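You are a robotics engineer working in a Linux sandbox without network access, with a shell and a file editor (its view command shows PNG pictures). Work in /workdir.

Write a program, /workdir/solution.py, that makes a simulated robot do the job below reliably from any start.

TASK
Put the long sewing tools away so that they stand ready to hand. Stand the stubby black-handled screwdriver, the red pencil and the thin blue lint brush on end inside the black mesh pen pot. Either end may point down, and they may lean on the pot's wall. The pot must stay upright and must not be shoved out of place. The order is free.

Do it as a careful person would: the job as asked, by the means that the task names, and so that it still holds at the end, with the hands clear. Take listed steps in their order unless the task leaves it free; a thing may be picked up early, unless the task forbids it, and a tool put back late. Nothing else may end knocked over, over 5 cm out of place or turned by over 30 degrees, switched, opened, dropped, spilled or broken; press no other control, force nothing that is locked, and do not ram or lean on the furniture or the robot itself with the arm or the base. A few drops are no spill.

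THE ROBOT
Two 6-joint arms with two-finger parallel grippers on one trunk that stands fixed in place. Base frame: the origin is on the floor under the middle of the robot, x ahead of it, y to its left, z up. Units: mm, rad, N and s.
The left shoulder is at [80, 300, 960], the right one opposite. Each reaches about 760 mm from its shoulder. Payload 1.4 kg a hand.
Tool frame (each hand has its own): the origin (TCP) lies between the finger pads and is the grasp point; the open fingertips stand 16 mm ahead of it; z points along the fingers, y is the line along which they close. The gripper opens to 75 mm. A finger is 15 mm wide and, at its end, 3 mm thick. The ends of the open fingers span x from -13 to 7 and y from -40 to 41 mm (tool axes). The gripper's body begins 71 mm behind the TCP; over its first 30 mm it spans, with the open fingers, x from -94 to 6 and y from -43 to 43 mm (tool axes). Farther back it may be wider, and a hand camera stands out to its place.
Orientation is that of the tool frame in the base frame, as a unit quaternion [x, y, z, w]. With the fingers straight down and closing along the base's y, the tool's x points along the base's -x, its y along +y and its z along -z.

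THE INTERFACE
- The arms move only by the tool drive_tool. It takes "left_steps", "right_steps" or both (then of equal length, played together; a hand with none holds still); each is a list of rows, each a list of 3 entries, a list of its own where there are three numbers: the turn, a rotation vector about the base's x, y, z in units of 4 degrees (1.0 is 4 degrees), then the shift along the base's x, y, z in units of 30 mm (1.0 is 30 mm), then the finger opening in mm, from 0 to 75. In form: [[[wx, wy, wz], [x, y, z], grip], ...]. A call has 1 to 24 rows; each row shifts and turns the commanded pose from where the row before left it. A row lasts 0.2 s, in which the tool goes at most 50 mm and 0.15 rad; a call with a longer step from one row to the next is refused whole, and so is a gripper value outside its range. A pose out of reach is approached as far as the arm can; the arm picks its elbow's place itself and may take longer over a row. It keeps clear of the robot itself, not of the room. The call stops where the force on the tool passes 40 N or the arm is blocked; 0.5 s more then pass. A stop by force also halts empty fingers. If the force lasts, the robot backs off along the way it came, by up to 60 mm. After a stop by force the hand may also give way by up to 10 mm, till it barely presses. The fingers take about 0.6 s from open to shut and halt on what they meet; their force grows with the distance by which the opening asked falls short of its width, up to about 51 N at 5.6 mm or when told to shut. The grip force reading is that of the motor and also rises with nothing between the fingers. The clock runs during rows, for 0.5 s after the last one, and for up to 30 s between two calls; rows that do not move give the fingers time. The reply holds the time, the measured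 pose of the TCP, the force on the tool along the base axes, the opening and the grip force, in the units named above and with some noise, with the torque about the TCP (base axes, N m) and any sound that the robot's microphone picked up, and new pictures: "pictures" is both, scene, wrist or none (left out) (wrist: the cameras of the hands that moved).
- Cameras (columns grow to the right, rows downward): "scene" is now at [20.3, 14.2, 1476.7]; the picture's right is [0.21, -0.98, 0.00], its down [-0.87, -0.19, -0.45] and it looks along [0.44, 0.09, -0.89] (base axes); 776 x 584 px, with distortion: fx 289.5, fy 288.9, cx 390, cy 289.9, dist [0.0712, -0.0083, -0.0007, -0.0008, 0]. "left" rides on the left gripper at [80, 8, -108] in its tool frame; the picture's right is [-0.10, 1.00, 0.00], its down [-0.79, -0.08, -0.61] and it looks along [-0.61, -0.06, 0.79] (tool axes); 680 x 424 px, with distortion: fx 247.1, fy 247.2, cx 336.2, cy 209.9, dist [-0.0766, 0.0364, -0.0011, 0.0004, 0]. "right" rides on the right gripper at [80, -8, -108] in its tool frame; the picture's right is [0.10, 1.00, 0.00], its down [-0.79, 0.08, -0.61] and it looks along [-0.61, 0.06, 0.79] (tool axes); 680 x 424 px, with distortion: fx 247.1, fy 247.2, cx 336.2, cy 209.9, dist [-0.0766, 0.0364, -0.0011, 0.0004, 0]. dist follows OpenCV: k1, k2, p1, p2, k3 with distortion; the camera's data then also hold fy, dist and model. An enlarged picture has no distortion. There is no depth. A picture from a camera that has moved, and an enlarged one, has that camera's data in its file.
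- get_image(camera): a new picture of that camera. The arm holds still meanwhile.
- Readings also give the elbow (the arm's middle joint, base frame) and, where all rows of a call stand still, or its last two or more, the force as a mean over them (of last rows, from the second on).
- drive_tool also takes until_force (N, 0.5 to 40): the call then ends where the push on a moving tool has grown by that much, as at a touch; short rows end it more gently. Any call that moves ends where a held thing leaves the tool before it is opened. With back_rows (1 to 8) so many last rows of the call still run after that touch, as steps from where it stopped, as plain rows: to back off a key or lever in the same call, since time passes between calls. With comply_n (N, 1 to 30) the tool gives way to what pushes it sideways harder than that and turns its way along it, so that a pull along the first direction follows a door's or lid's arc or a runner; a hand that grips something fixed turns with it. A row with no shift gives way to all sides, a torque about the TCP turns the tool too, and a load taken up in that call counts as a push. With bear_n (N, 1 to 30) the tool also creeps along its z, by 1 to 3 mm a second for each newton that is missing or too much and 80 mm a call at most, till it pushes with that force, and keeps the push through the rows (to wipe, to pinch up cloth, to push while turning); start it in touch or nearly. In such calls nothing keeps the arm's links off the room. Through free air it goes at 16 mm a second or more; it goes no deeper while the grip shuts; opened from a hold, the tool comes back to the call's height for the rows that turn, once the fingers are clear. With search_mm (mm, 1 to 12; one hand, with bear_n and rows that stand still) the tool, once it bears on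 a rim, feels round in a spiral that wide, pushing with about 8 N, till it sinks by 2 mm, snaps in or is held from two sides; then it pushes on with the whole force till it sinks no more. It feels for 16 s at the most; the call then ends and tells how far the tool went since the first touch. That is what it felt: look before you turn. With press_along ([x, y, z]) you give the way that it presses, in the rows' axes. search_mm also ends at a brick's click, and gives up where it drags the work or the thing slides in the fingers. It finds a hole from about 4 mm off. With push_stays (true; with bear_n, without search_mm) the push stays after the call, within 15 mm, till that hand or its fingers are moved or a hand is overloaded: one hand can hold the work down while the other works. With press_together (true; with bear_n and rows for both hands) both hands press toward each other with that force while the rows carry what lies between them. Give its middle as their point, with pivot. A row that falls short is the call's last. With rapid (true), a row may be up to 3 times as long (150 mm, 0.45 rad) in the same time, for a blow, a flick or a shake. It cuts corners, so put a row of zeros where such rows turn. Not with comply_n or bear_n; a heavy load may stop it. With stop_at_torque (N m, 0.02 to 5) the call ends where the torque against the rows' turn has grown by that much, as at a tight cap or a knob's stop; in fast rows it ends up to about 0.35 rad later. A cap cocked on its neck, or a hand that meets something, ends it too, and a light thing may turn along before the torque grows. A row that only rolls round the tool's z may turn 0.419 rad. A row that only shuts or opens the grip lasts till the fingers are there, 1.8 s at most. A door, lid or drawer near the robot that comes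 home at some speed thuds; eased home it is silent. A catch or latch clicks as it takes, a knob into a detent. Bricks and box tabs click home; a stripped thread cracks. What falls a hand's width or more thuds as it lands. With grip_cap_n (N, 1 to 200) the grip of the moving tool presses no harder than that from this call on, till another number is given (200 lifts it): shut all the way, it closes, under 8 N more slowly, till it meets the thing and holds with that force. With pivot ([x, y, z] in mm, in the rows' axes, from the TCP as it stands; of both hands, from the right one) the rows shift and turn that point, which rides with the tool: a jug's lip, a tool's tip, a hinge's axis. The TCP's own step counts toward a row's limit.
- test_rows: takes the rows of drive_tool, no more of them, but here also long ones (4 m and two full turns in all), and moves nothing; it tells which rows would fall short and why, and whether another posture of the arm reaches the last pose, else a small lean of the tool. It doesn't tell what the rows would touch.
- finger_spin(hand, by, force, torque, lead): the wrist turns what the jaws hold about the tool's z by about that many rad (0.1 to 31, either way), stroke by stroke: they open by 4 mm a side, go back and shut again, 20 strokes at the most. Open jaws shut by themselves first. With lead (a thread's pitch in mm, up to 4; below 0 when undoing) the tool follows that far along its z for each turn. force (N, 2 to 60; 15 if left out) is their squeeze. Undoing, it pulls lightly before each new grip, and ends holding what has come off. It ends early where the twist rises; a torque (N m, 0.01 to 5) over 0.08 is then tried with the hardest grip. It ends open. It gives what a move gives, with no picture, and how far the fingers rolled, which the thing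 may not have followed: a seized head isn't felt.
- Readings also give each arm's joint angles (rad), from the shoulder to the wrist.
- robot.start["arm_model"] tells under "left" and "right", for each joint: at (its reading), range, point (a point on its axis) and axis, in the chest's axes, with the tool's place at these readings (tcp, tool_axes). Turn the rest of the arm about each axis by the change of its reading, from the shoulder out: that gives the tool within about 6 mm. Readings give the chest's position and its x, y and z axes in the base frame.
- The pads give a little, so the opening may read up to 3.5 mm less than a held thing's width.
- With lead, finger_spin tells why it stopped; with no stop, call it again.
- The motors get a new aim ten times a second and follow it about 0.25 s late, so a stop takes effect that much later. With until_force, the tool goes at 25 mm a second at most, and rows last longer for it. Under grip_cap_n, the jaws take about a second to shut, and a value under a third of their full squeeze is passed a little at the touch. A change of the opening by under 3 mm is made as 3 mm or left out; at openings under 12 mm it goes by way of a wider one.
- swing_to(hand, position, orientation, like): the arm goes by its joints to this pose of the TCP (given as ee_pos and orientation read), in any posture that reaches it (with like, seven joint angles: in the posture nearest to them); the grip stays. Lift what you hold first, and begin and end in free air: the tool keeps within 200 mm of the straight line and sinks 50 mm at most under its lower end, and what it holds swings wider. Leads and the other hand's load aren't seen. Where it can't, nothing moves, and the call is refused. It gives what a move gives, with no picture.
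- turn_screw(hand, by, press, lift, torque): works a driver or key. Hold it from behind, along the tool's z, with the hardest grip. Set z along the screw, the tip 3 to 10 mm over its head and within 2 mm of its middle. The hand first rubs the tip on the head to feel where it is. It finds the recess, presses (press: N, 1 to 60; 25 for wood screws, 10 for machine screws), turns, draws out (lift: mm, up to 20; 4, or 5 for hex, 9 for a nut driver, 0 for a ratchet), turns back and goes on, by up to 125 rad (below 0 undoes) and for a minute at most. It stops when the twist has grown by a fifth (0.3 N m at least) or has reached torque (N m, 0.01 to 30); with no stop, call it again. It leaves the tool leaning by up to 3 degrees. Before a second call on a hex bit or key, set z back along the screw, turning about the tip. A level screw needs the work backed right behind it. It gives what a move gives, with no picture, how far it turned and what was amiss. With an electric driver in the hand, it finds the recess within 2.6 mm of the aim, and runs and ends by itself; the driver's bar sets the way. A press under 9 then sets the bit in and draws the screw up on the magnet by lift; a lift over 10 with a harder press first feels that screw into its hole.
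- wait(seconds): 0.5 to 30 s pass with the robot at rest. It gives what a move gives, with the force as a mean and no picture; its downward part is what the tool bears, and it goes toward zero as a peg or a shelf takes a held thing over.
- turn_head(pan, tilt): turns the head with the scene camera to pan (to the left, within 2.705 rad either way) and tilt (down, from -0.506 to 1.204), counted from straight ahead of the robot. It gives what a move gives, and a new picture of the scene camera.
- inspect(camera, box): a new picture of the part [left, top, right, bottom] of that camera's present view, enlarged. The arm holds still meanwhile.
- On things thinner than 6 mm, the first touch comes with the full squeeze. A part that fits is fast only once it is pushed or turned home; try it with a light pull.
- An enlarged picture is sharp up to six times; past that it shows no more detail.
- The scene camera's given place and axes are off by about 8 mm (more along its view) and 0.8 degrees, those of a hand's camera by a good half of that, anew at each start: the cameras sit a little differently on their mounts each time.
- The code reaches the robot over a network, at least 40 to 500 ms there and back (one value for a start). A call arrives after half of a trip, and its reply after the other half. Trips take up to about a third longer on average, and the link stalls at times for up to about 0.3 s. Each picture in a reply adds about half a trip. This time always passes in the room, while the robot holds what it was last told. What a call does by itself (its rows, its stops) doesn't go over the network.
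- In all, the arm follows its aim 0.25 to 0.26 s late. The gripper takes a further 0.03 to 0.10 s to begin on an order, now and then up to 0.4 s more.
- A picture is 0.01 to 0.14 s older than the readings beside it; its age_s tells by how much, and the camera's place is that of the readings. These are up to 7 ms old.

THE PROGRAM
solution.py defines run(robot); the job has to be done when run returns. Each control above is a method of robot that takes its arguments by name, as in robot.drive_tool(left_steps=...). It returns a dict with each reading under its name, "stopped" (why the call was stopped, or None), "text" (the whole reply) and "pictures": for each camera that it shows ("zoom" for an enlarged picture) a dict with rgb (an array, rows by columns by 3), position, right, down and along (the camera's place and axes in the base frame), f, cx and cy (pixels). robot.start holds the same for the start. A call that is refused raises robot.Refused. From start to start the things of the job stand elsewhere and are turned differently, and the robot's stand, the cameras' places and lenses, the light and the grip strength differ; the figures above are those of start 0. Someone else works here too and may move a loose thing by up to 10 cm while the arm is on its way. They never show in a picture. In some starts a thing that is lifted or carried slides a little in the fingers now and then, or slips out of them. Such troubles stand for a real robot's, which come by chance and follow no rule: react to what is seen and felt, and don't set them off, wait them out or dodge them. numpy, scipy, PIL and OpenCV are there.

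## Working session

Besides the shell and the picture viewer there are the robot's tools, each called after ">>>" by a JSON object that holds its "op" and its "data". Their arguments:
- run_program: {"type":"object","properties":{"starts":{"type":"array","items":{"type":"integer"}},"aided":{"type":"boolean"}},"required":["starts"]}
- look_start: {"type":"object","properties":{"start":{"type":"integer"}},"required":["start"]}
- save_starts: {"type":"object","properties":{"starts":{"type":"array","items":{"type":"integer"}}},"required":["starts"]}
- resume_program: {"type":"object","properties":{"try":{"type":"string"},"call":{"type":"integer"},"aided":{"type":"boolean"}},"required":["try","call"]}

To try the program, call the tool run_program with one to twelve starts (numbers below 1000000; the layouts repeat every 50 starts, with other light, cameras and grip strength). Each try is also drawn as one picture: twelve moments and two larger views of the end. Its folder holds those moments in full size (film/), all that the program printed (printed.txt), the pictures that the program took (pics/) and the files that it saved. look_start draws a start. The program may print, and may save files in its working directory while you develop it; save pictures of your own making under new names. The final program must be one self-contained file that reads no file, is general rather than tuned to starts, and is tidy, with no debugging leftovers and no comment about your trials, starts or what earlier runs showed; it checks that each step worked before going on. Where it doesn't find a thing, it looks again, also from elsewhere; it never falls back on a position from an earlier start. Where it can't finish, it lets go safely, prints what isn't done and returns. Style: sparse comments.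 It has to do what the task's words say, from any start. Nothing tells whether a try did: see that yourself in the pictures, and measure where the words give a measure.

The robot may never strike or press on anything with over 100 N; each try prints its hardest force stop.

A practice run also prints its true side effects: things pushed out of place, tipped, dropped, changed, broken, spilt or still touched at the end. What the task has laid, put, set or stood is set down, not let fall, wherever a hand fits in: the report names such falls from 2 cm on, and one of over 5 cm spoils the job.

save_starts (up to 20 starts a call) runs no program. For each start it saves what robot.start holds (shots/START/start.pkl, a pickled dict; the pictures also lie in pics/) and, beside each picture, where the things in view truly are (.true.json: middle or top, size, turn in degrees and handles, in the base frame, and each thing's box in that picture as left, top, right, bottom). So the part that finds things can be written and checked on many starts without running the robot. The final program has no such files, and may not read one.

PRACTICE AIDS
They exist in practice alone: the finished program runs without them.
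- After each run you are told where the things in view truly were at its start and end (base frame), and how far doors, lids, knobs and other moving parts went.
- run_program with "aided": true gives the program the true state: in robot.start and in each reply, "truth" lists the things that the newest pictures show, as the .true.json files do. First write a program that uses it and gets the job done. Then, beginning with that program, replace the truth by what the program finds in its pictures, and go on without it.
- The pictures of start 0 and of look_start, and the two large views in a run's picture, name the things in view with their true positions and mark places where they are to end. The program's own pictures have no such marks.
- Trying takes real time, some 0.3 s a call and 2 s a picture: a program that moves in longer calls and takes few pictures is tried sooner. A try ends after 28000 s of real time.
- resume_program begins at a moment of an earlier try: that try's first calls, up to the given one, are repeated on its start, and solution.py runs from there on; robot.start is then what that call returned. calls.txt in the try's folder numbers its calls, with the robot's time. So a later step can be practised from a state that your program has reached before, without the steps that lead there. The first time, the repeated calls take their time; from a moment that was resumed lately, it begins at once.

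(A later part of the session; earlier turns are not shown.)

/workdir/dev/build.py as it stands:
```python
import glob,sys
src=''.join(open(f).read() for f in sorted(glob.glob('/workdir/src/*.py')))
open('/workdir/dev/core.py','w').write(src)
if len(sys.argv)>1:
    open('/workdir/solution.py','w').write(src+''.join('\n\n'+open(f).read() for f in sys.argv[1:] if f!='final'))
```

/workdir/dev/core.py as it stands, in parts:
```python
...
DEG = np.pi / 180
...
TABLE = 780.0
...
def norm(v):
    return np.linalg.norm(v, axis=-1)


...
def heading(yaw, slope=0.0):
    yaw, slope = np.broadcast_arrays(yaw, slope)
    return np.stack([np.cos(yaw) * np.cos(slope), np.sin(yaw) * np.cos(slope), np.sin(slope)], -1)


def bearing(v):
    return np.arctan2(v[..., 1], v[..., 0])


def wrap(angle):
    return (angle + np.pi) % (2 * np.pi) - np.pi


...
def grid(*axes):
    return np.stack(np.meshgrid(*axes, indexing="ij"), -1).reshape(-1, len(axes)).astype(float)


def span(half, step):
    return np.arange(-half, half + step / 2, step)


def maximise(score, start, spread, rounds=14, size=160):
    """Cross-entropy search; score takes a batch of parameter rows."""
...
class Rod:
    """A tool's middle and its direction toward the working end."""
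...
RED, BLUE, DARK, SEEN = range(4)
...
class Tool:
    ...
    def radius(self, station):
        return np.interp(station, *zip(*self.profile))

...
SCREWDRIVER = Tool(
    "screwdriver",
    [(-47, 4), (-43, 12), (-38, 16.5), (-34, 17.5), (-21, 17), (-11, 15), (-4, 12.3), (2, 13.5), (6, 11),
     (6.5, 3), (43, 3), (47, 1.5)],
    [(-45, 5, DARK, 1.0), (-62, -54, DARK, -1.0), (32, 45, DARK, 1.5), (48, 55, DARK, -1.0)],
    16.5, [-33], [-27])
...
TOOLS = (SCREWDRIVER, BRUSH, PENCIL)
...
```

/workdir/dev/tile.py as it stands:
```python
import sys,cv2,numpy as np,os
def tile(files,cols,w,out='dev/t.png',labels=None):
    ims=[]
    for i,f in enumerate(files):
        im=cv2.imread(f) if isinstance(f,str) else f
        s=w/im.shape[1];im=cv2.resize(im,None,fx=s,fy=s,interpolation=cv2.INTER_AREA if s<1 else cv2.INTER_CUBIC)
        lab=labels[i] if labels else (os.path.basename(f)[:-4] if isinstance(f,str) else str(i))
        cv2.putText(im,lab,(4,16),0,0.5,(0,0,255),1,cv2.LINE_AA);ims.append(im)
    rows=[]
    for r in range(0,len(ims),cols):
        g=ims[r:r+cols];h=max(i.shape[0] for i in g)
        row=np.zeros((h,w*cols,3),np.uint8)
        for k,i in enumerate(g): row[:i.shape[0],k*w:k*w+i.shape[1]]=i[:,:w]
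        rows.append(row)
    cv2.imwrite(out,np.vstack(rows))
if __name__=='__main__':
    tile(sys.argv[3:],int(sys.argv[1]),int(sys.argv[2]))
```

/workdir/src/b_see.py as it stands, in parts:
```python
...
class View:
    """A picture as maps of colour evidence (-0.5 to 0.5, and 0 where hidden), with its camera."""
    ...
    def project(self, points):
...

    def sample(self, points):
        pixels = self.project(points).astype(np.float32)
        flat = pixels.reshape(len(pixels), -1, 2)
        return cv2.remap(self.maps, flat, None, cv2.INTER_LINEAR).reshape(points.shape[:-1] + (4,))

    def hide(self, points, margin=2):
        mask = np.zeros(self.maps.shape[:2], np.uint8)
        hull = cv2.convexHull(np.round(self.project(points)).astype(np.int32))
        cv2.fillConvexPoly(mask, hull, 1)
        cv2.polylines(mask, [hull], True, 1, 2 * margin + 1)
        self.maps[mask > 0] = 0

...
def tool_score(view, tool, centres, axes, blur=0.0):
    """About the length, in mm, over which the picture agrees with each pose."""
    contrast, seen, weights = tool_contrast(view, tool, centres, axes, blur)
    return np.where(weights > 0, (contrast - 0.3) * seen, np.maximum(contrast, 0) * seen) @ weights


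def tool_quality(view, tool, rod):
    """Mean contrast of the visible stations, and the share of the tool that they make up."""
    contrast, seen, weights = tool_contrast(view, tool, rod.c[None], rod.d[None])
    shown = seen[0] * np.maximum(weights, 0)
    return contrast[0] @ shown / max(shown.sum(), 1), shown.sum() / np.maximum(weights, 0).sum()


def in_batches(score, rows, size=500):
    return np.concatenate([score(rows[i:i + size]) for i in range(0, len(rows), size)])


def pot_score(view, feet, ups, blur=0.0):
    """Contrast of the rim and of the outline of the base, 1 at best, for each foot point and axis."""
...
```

View /workdir/start0/pics/000_scene.png

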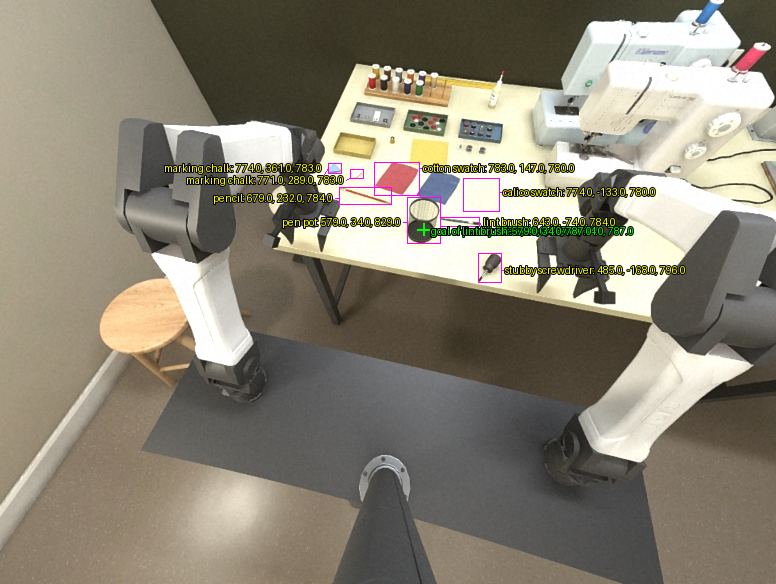

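```bash
cd /workdir && cat runs/005_start4/printed.txt | cut -c1-170; cat runs/004_start4/printed.txt | cut -c1-170 | head -24; cat runs/005_start4/calls.txt | head -12 | cut -c1-200
```

```text
park left at [303.8 421.  999.4] err [ 3.8  1.  -0.6] [ 0.18  0.24 -0.09] [5.9, 1.7, 3.4] 74.9 None 2.2
park right at [ 301.6 -422.5  998. ] err [ 1.6 -2.5 -2. ] [-0.27  0.37 -0.04] [1.1, -0.2, -0.1] 74.9 None 4.3
side left at [ 352.1    2.2 1102.1] err [2.1 2.2 2.1] [ 0.08 -0.04  0.63] [3.1, -0.5, 0.5] 0.0 None 13.0
front left at [ 352.4    0.9 1098.3] err [ 2.4  0.9 -1.7] [ 0.19  0.48 -0.02] [4.5, -2.5, -1.3] 0.0 None 18.9
front left at [ 352.4    1.  1098.7] err [ 2.4  1.  -1.3] [ 0.14  0.1  -0.15] [3.2, 0.0, -0.9] 40.0 None 20.4
over left at [ 468.5  328.3 1001.6] err [-1.5 -1.7  1.6] [-0.59 -0.64  0.12] [-5.6, 0.4, -2.6] 30.1 None 28.5
low left at [470.6 329.2 839.7] err [ 0.6 -0.8  4.7] [-0.61 -0.99  0.21] [0.3, -0.3, 3.1] 30.1 None 30.9
831 [470.6, 328.9, 835.1] [-0.3, -0.6, 1.1] None
827 [470.7, 328.9, 831.3] [-1.3, 0.2, 1.3] None
823 [470.8, 328.9, 827.3] [0.5, 0.8, 0.5] None
819 [471.8, 328.8, 824.0] [0.7, -1.0, 1.9] None
815 [472.1, 328.6, 819.4] [-0.6, -0.7, 1.6] None
811 [471.7, 328.7, 815.8] [0.6, -0.4, 1.9] None
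807 [471.7, 328.7, 812.0] [-0.9, -1.3, 2.4] None
803 [472.4, 328.6, 807.6] [-0.8, 0.2, 1.7] None
799 [471.6, 328.8, 803.5] [-1.0, 0.2, 2.3] None
795 [471.7, 327.9, 803.3] [-1.2, -0.4, 2.6] None
791 [471.6, 328.7, 802.9] [-3.6, 0.8, 4.5] None
787 [471.7, 328.8, 802.5] [-4.2, -0.4, 7.6] None
783 [471.7, 328.5, 802.2] [-5.8, -0.7, 8.5] None
779 [471.8, 328.6, 802.1] [-7.3, -1.3, 8.6] None
[466.0, 331.0, 830.3] [1.0, -1.3, -3.2]
2 [466.0, 330.3, 830.1] [0.4, -0.6, -0.7] stopped in row 2 (left hand): the force on the tool changed by as much as was asked; the commanded pose now lies on the row's li
[466.0, 330.3, 830.1] [0.1, -0.3, -0.4]
[463.5, 330.9, 852.9] [2.6, -0.8, -2.0]
4 [465.0, 330.6, 852.6] [1.8, -1.9, -0.2] stopped in row 2 (left hand): the force on the tool changed by as much as was asked; the commanded pose now lies on the row's li
[465.7, 330.0, 852.6] [3.1, 0.1, -0.8]
[464.3, 330.7, 876.4] [-0.4, -0.2, -1.7]
park left at [302.5 420.5 998.6] err [ 2.5  0.5 -1.4] [0.2  0.02 0.13] [4.9, 0.7, 2.8] 74.9 None 2.1
park right at [ 302.8 -422.6  998.7] err [ 2.8 -2.6 -1.3] [-0.27  0.37 -0.04] [4.0, -0.9, 2.2] 74.9 None 4.2
skip [ 470 -150  960] 180 0
skip [ 470 -150  930] 180 0
skip [ 470 -150  960] 180 0
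skip [ 500 -150  960] 180 0
skip [ 470 -150  960] 180 0
skip [ 470 -120  960] 180 0
skip [ 470 -150  960] 180 0
w0right right at [ 468.2 -151.4  960.6] err [-1.8 -1.4  0.6] [0.24 0.76 0.52] [-6.8, -3.3, -2.1] 74.9 None 10.9
w1right right at [ 468.7 -149.7  961.9] err [-1.3  0.3  1.9] [-0.39 -0.25 -0.33] [-5.3, -1.1, -2.3] 74.9 None 14.0
w2right right at [ 469.3 -150.4  955.5] err [-0.7 -0.4 -4.5] [-0.56  0.67 -0.31] [-1.6, 2.0, -0.7] 74.9 None 16.1
skip [ 470 -120  960] 130 0
w3right right at [ 448.4 -147.5  932.3] err [-1.6  2.5  2.3] [ 0.46 -0.7   0.67] [-9.4, -1.5, -1.4] 74.9 None 23.1
skip [ 530 -100  950] 245 0
w4right right at [ 526.8 -101.4  939.5] err [ -3.2  -1.4 -10.5] [-0.46  1.56  0.11] [-2.3, -1.7, -2.8] 74.9 None 25.0
w5right right at [381.5 -97.7 956.4] err [ 1.5  2.3 -3.6] [ 0.29  0.07 -0.42] [5.0, 3.0, 1.8] 74.9 None 28.2
park right at [ 302.8 -422.4  998.3] err [ 2.8 -2.4 -1.7] [-0.43  0.06 -0.15] [2.7, -1.6, 2.1] 74.9 None 31.7
skip [470 150 960] 180 0
skip [470 150 930] 180 0
skip [470 150 960] 180 0
skip [500 150 960] 180 0
skip [470 150 960] 180 0
skip [470 120 960] 180 0
1 2.2 s drive_tool
2 4.3 s drive_tool
3 5.8 s turn_head
4 11.5 s drive_tool
5 13.0 s drive_tool
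6 13.2 s inspect
7 13.6 s inspect
8 18.9 s drive_tool
9 19.1 s inspect
10 20.4 s drive_tool
11 20.6 s inspect
12 20.9 s inspect
```

```bash
cd /workdir && python3 dev/tile.py 2 700 runs/004_start4/pics/004_zoom.png runs/004_start4/pics/005_zoom.png runs/004_start21/pics/006_zoom.png runs/004_start21/pics/007_zoom.png
```

```text
(no output)
```

View /workdir/dev/t.png

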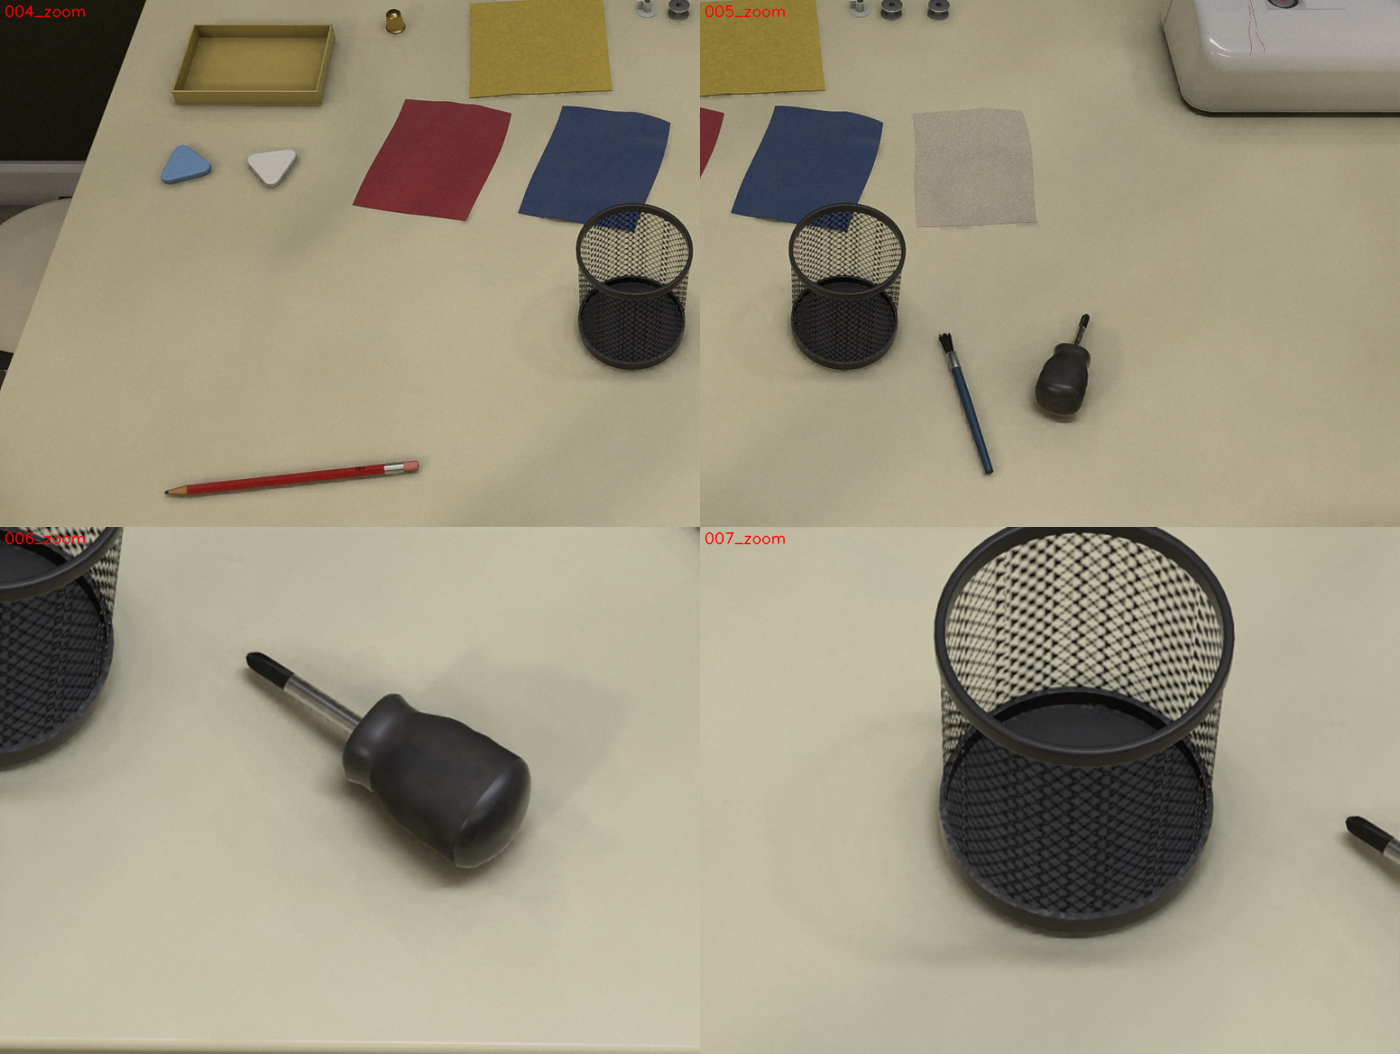

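```bash
cd /workdir && cat >> src/b_see.py <<'E'


def table_spots(middle, half_x, half_y, step, height):
    return grid(middle[0] + span(half_x, step), middle[1] + span(half_y, step), [height])


def fit_lying(view, tool, rod, spread=4.0, scale=0.0):
    """Refines the pose of a lying tool; scale lets it lie nearer to or farther from the camera."""
    def poses(rows):
        middle = rod.c + rows[:, :1] * X + rows[:, 1:2] * Y
        return middle + rows[:, 3:] * (middle - view.camera.p), heading(bearing(rod.d) + rows[:, 2])

    row, score = maximise(lambda rows: tool_score(view, tool, *poses(rows)) - 600 * rows[:, 3] ** 2,
                          np.zeros(4), [spread, spread, spread / tool.half, scale])
    return Rod(*(part[0] for part in poses(row[None]))), score


def find_lying(view, tool, spots, scale=0.0):
    """The tool with its middle at one of the spots, and its score; None if nothing there is like it."""
    colour = tool.marks[0][2]
    ring = spots[:, None] + (2 * tool.radius(0) + 3) * heading(np.arange(12) * 30 * DEG)
    stands_out = view.sample(spots)[:, colour] - view.sample(ring)[..., colour].mean(1)
    order = np.argsort(-stands_out)[:400]
    order = order[stands_out[order] > 0.25]
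    if not len(order):
        return None, 0
    rows = grid(order, np.arange(0, 360, 10 if tool.fat else 4) * DEG)
    centres, axes = spots[rows[:, 0].astype(int)], heading(rows[:, 1])
    scores = in_batches(lambda i: tool_score(view, tool, centres[i], axes[i], 2.5), np.arange(len(rows)))
    fits = []
    for _ in range(3):
        best = scores.argmax()
        fits.append(fit_lying(view, tool, Rod(centres[best], axes[best]), scale=scale))
        scores[(norm(centres - centres[best]) < 25) & (axes @ axes[best] > 0.8)] = -np.inf
    rod, score = max(fits, key=lambda fit: fit[1])
    return (rod, score) if is_plain(view, tool, rod) else (None, 0)


def is_plain(view, tool, rod, least=0.45):
    contrast, share = tool_quality(view, tool, rod)
    return contrast > 0.45 and share > least


def fit_pot(view, foot, spread):
    upright = np.array([Z])
    row, score = maximise(lambda rows: pot_score(view, foot + rows, upright.repeat(len(rows), 0)), np.zeros(3), spread)
    return foot + row, score


def find_pot(view, spots):
    """The middle of the pot's foot, near one of the spots, and its score."""
    spots = spots[view.sample(spots)[:, SEEN] > 0]
    if not len(spots):
        return None, 0
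    scores = in_batches(lambda feet: pot_score(view, feet, np.tile(Z, (len(feet), 1)), 3.0), spots)
    return fit_pot(view, spots[scores.argmax()], [3, 3, 0])
E
cat > dev/t5.py <<'E'
from core import *
import pickle,time,sys
np.set_printoptions(precision=1,suppress=True)
N={'screwdriver':'stubby screwdriver','lint brush':'lint brush','pencil':'pencil'}
for fn in('runs/004_start21/log.pkl','runs/004_start4/log.pkl'):
  L=pickle.load(open(fn,'rb'));T={t['name']:t for t in L[0][1]['truth']}
  for tag,r in L:
    if tag not in('zl','zr'): continue
    v=View(r['pictures']['zoom'],850)
    t=time.time();f,s=find_pot(v,table_spots([530,0],230,480,5,TABLE));print(tag,'pot',f-T['pen pot']['centre'],round(s,2),round(time.time()-t,1))
    for tool in TOOLS:
        t=time.time();rod,s=find_lying(v,tool,table_spots([530,0],260,500,3,TABLE+tool.axis_height));tr=T[N[tool.name]]
        print('  ',tool.name,None if rod is None else (rod.c-tr['centre'],round(wrap(bearing(rod.d)-tr['yaw']*DEG)/DEG,1),round(s),np.round(tool_quality(v,tool,rod),2).tolist()),round(time.time()-t,1))
E
python3 dev/build.py && python3 dev/t5.py
```

```text
zl pot [ 23.5  -6.9 -49. ] 0.47 0.8Traceback (most recent call last):
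  File "/workdir/dev/t5.py", line 12, in <module>
    t=time.time();rod,s=find_lying(v,tool,table_spots([530,0],260,500,3,TABLE+tool.axis_height));tr=T[N[tool.name]]
                        ~~~~~~~~~~^^^^^^^^^^^^^^^^^^^^^^^^^^^^^^^^^^^^^^^^^^^^^^^^^^^^^^^^^^^^^^
  File "/workdir/dev/core.py", line 415, in find_lying
    stands_out = view.sample(spots)[:, colour] - view.sample(ring)[..., colour].mean(1)
                 ~~~~~~~~~~~^^^^^^^
  File "/workdir/dev/core.py", line 291, in sample
    return cv2.remap(self.maps, flat, None, cv2.INTER_LINEAR).reshape(points.shape[:-1] + (4,))
           ~~~~~~~~~^^^^^^^^^^^^^^^^^^^^^^^^^^^^^^^^^^^^^^^^^
cv2.error: OpenCV(4.12.0) /io/opencv/modules/imgproc/src/imgwarp.cpp:1713: error: (-215:Assertion failed) dst.cols < SHRT_MAX && dst.rows < SHRT_MAX && src.cols < SHRT_MAX && src.rows < SHRT_MAX in function 'remap'
```

```bash
cd /workdir && python3 - <<'E'
s=open('src/b_see.py').read()
old=s[s.index("    def sample(self, points):"):s.index("    def hide(self")]
new='''    def sample(self, points):
        pixels = self.project(points.reshape(-1, 3)).astype(np.float32)
        block = np.resize(pixels, (len(pixels) // 256 + 1, 256, 2))
        found = cv2.remap(self.maps, block, None, cv2.INTER_LINEAR)
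        return found.reshape(-1, 4)[:len(pixels)].reshape(points.shape[:-1] + (4,))

'''
open('src/b_see.py','w').write(s.replace(old,new))
E
python3 dev/build.py && python3 dev/t5.py
```

```text
zl pot [ 23.5  -6.9 -49. ] 0.47 0.8
   screwdriver None 0.5
   lint brush None 0.8
   pencil (array([26.4, -3.5, -0.4]), np.float64(-1.4), 87, [0.91, 1.0]) 1.3
zr pot [ 23.4  -6.9 -49. ] 0.47 0.7
   screwdriver None 0.4
   lint brush (array([ 20.9, -10.5,  -0.4]), np.float64(-1.6), 58, [0.87, 1.0]) 0.9
   pencil None 1.0
zl pot [ -6.2  -7.4 -49. ] 0.58 0.6
   screwdriver None 0.4
   lint brush None 1.0
   pencil (array([-5.8, -4.8, -0.4]), np.float64(-0.2), 94, [0.96, 1.0]) 1.4
zr pot [ -6.4  -7.3 -49. ] 0.58 0.9
   screwdriver (array([-11.9,  -6.2,   0.5]), np.float64(-0.6), 37, [0.83, 1.0]) 0.4
   lint brush (array([-6.5, -7.6, -0.4]), np.float64(0.6), 60, [0.89, 1.0]) 0.9
   pencil None 0.7
```

```bash
cd /workdir && cat > dev/t6.py <<'E'
from core import *
import pickle
from tile import tile
L=pickle.load(open('runs/004_start21/log.pkl','rb'))
r=dict(L)['zr'];v=View(r['pictures']['zoom'],850)
im=r['pictures']['zoom']['rgb'][...,::-1].copy()
m=((v.maps[...,[1,2,0]]+.5)*255).astype(np.uint8)
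tile([im,m],2,776)
rod,s=fit_lying(v,SCREWDRIVER,Rod(np.array([453,-141,796.5]),heading(48*DEG)));print(rod,s,tool_quality(v,SCREWDRIVER,rod))
E
python3 dev/t6.py
```

```text
Rod(c=array([ 449.12824696, -136.16758246,  796.5       ]), d=array([0.66120631, 0.75020411, 0.        ])) 9.319877037756584 (np.float64(0.43409896210447696), np.float64(1.0))
```

View /workdir/dev/t.png

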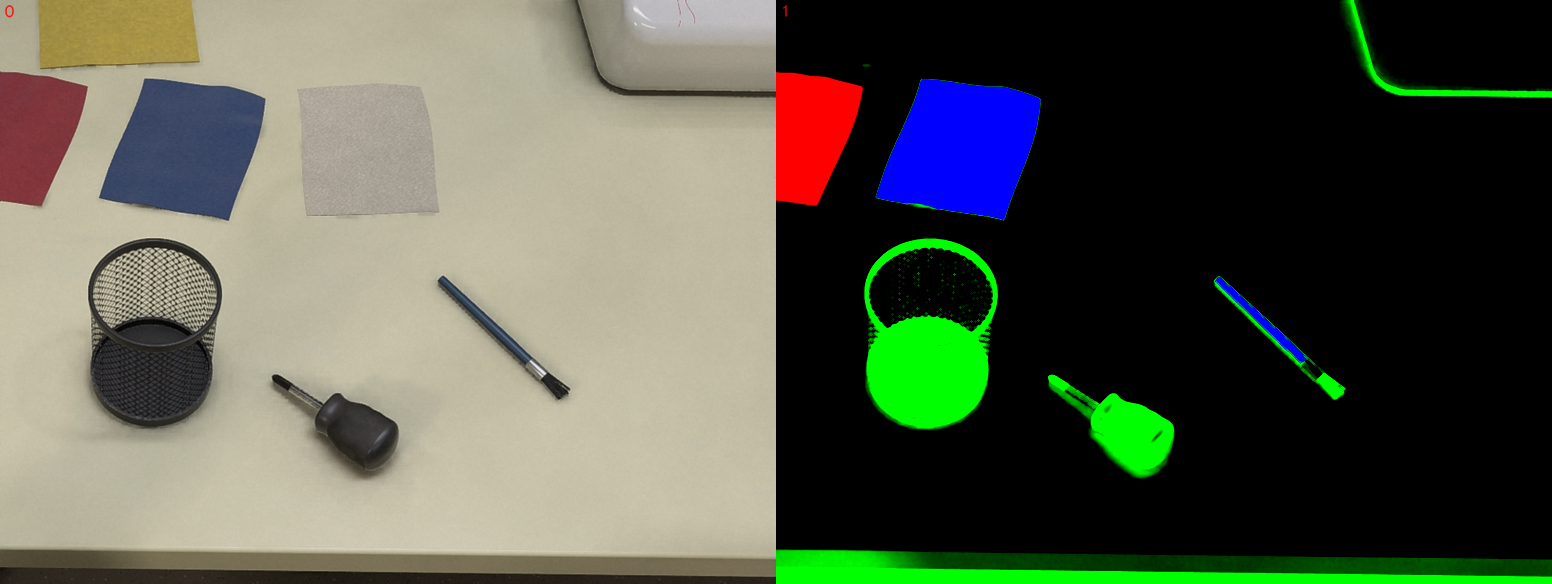

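```bash
cd /workdir && cat > dev/t7.py <<'E'
import pickle,json,numpy as np,cv2
from tile import tile
ims=[]
for i in range(30):
    s=pickle.load(open(f'shots/{i}/start.pkl','rb'));o=[]
    for cam in('scene','right'):
        T={t['name']:t for t in json.load(open(f'shots/{i}/pics/000_{cam}.true.json'))['things']}
        if 'stubby screwdriver' not in T: continue
        t=T['stubby screwdriver'];k=[k for k in t if 'box' in k][0];l,u,r,b=map(int,t[k]);rgb=s['pictures'][cam]['rgb']
        p=rgb[max(u-6,0):b+6,max(l-6,0):r+6];v=p.max(2).astype(float);w=np.percentile(v,85)
        o.append(f'{cam} {w:.0f} {np.percentile(v,5)/w:.2f} {np.percentile(v,12)/w:.2f}')
        if cam=='scene': ims.append(cv2.resize(p[...,::-1],(130,130)))
    print(i,*o)
tile(ims,10,130)
E
python3 dev/t7.py
```

```text
0 scene 255 0.32 0.42 right 248 0.19 0.20
1 scene 255 0.25 0.34 right 153 0.20 0.25
2 scene 245 0.21 0.29 right 213 0.15 0.19
3 scene 236 0.21 0.30 right 224 0.13 0.17
4 scene 207 0.25 0.29 right 209 0.15 0.19
5 scene 255 0.41 0.49 right 229 0.18 0.20
6 scene 225 0.23 0.32 right 223 0.17 0.21
7 scene 216 0.21 0.28 right 182 0.19 0.21
8 scene 255 0.25 0.34 right 242 0.18 0.19
9 scene 230 0.20 0.23 right 217 0.18 0.19
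10 scene 194 0.21 0.26 right 133 0.21 0.25
11 scene 230 0.23 0.31 right 202 0.21 0.23
12 scene 215 0.23 0.31 right 177 0.19 0.23
13 scene 207 0.22 0.26 right 174 0.19 0.23
14 scene 221 0.21 0.30 right 243 0.17 0.22
15 scene 239 0.27 0.34 right 226 0.26 0.28
16 scene 255 0.29 0.39 right 237 0.18 0.21
17 scene 225 0.25 0.29 right 255 0.22 0.25
18 scene 207 0.20 0.27 right 194 0.18 0.21
19 scene 244 0.22 0.32 right 179 0.21 0.23
20 scene 254 0.24 0.34 right 243 0.20 0.23
21 scene 233 0.28 0.35 right 244 0.22 0.23
22 scene 181 0.20 0.24 right 167 0.17 0.22
23 scene 226 0.24 0.33 right 251 0.19 0.20
24 scene 191 0.22 0.30 right 202 0.21 0.25
25 scene 241 0.24 0.30 right 213 0.19 0.24Traceback (most recent call last):
  File "/workdir/dev/t7.py", line 9, in <module>
    t=T['stubby screwdriver'];k=[k for k in t if 'box' in k][0];l,u,r,b=map(int,t[k]);rgb=s['pictures'][cam]['rgb']
                                ~~~~~~~~~~~~~~~~~~~~~~~~~~~~^^^
IndexError: list index out of range
```

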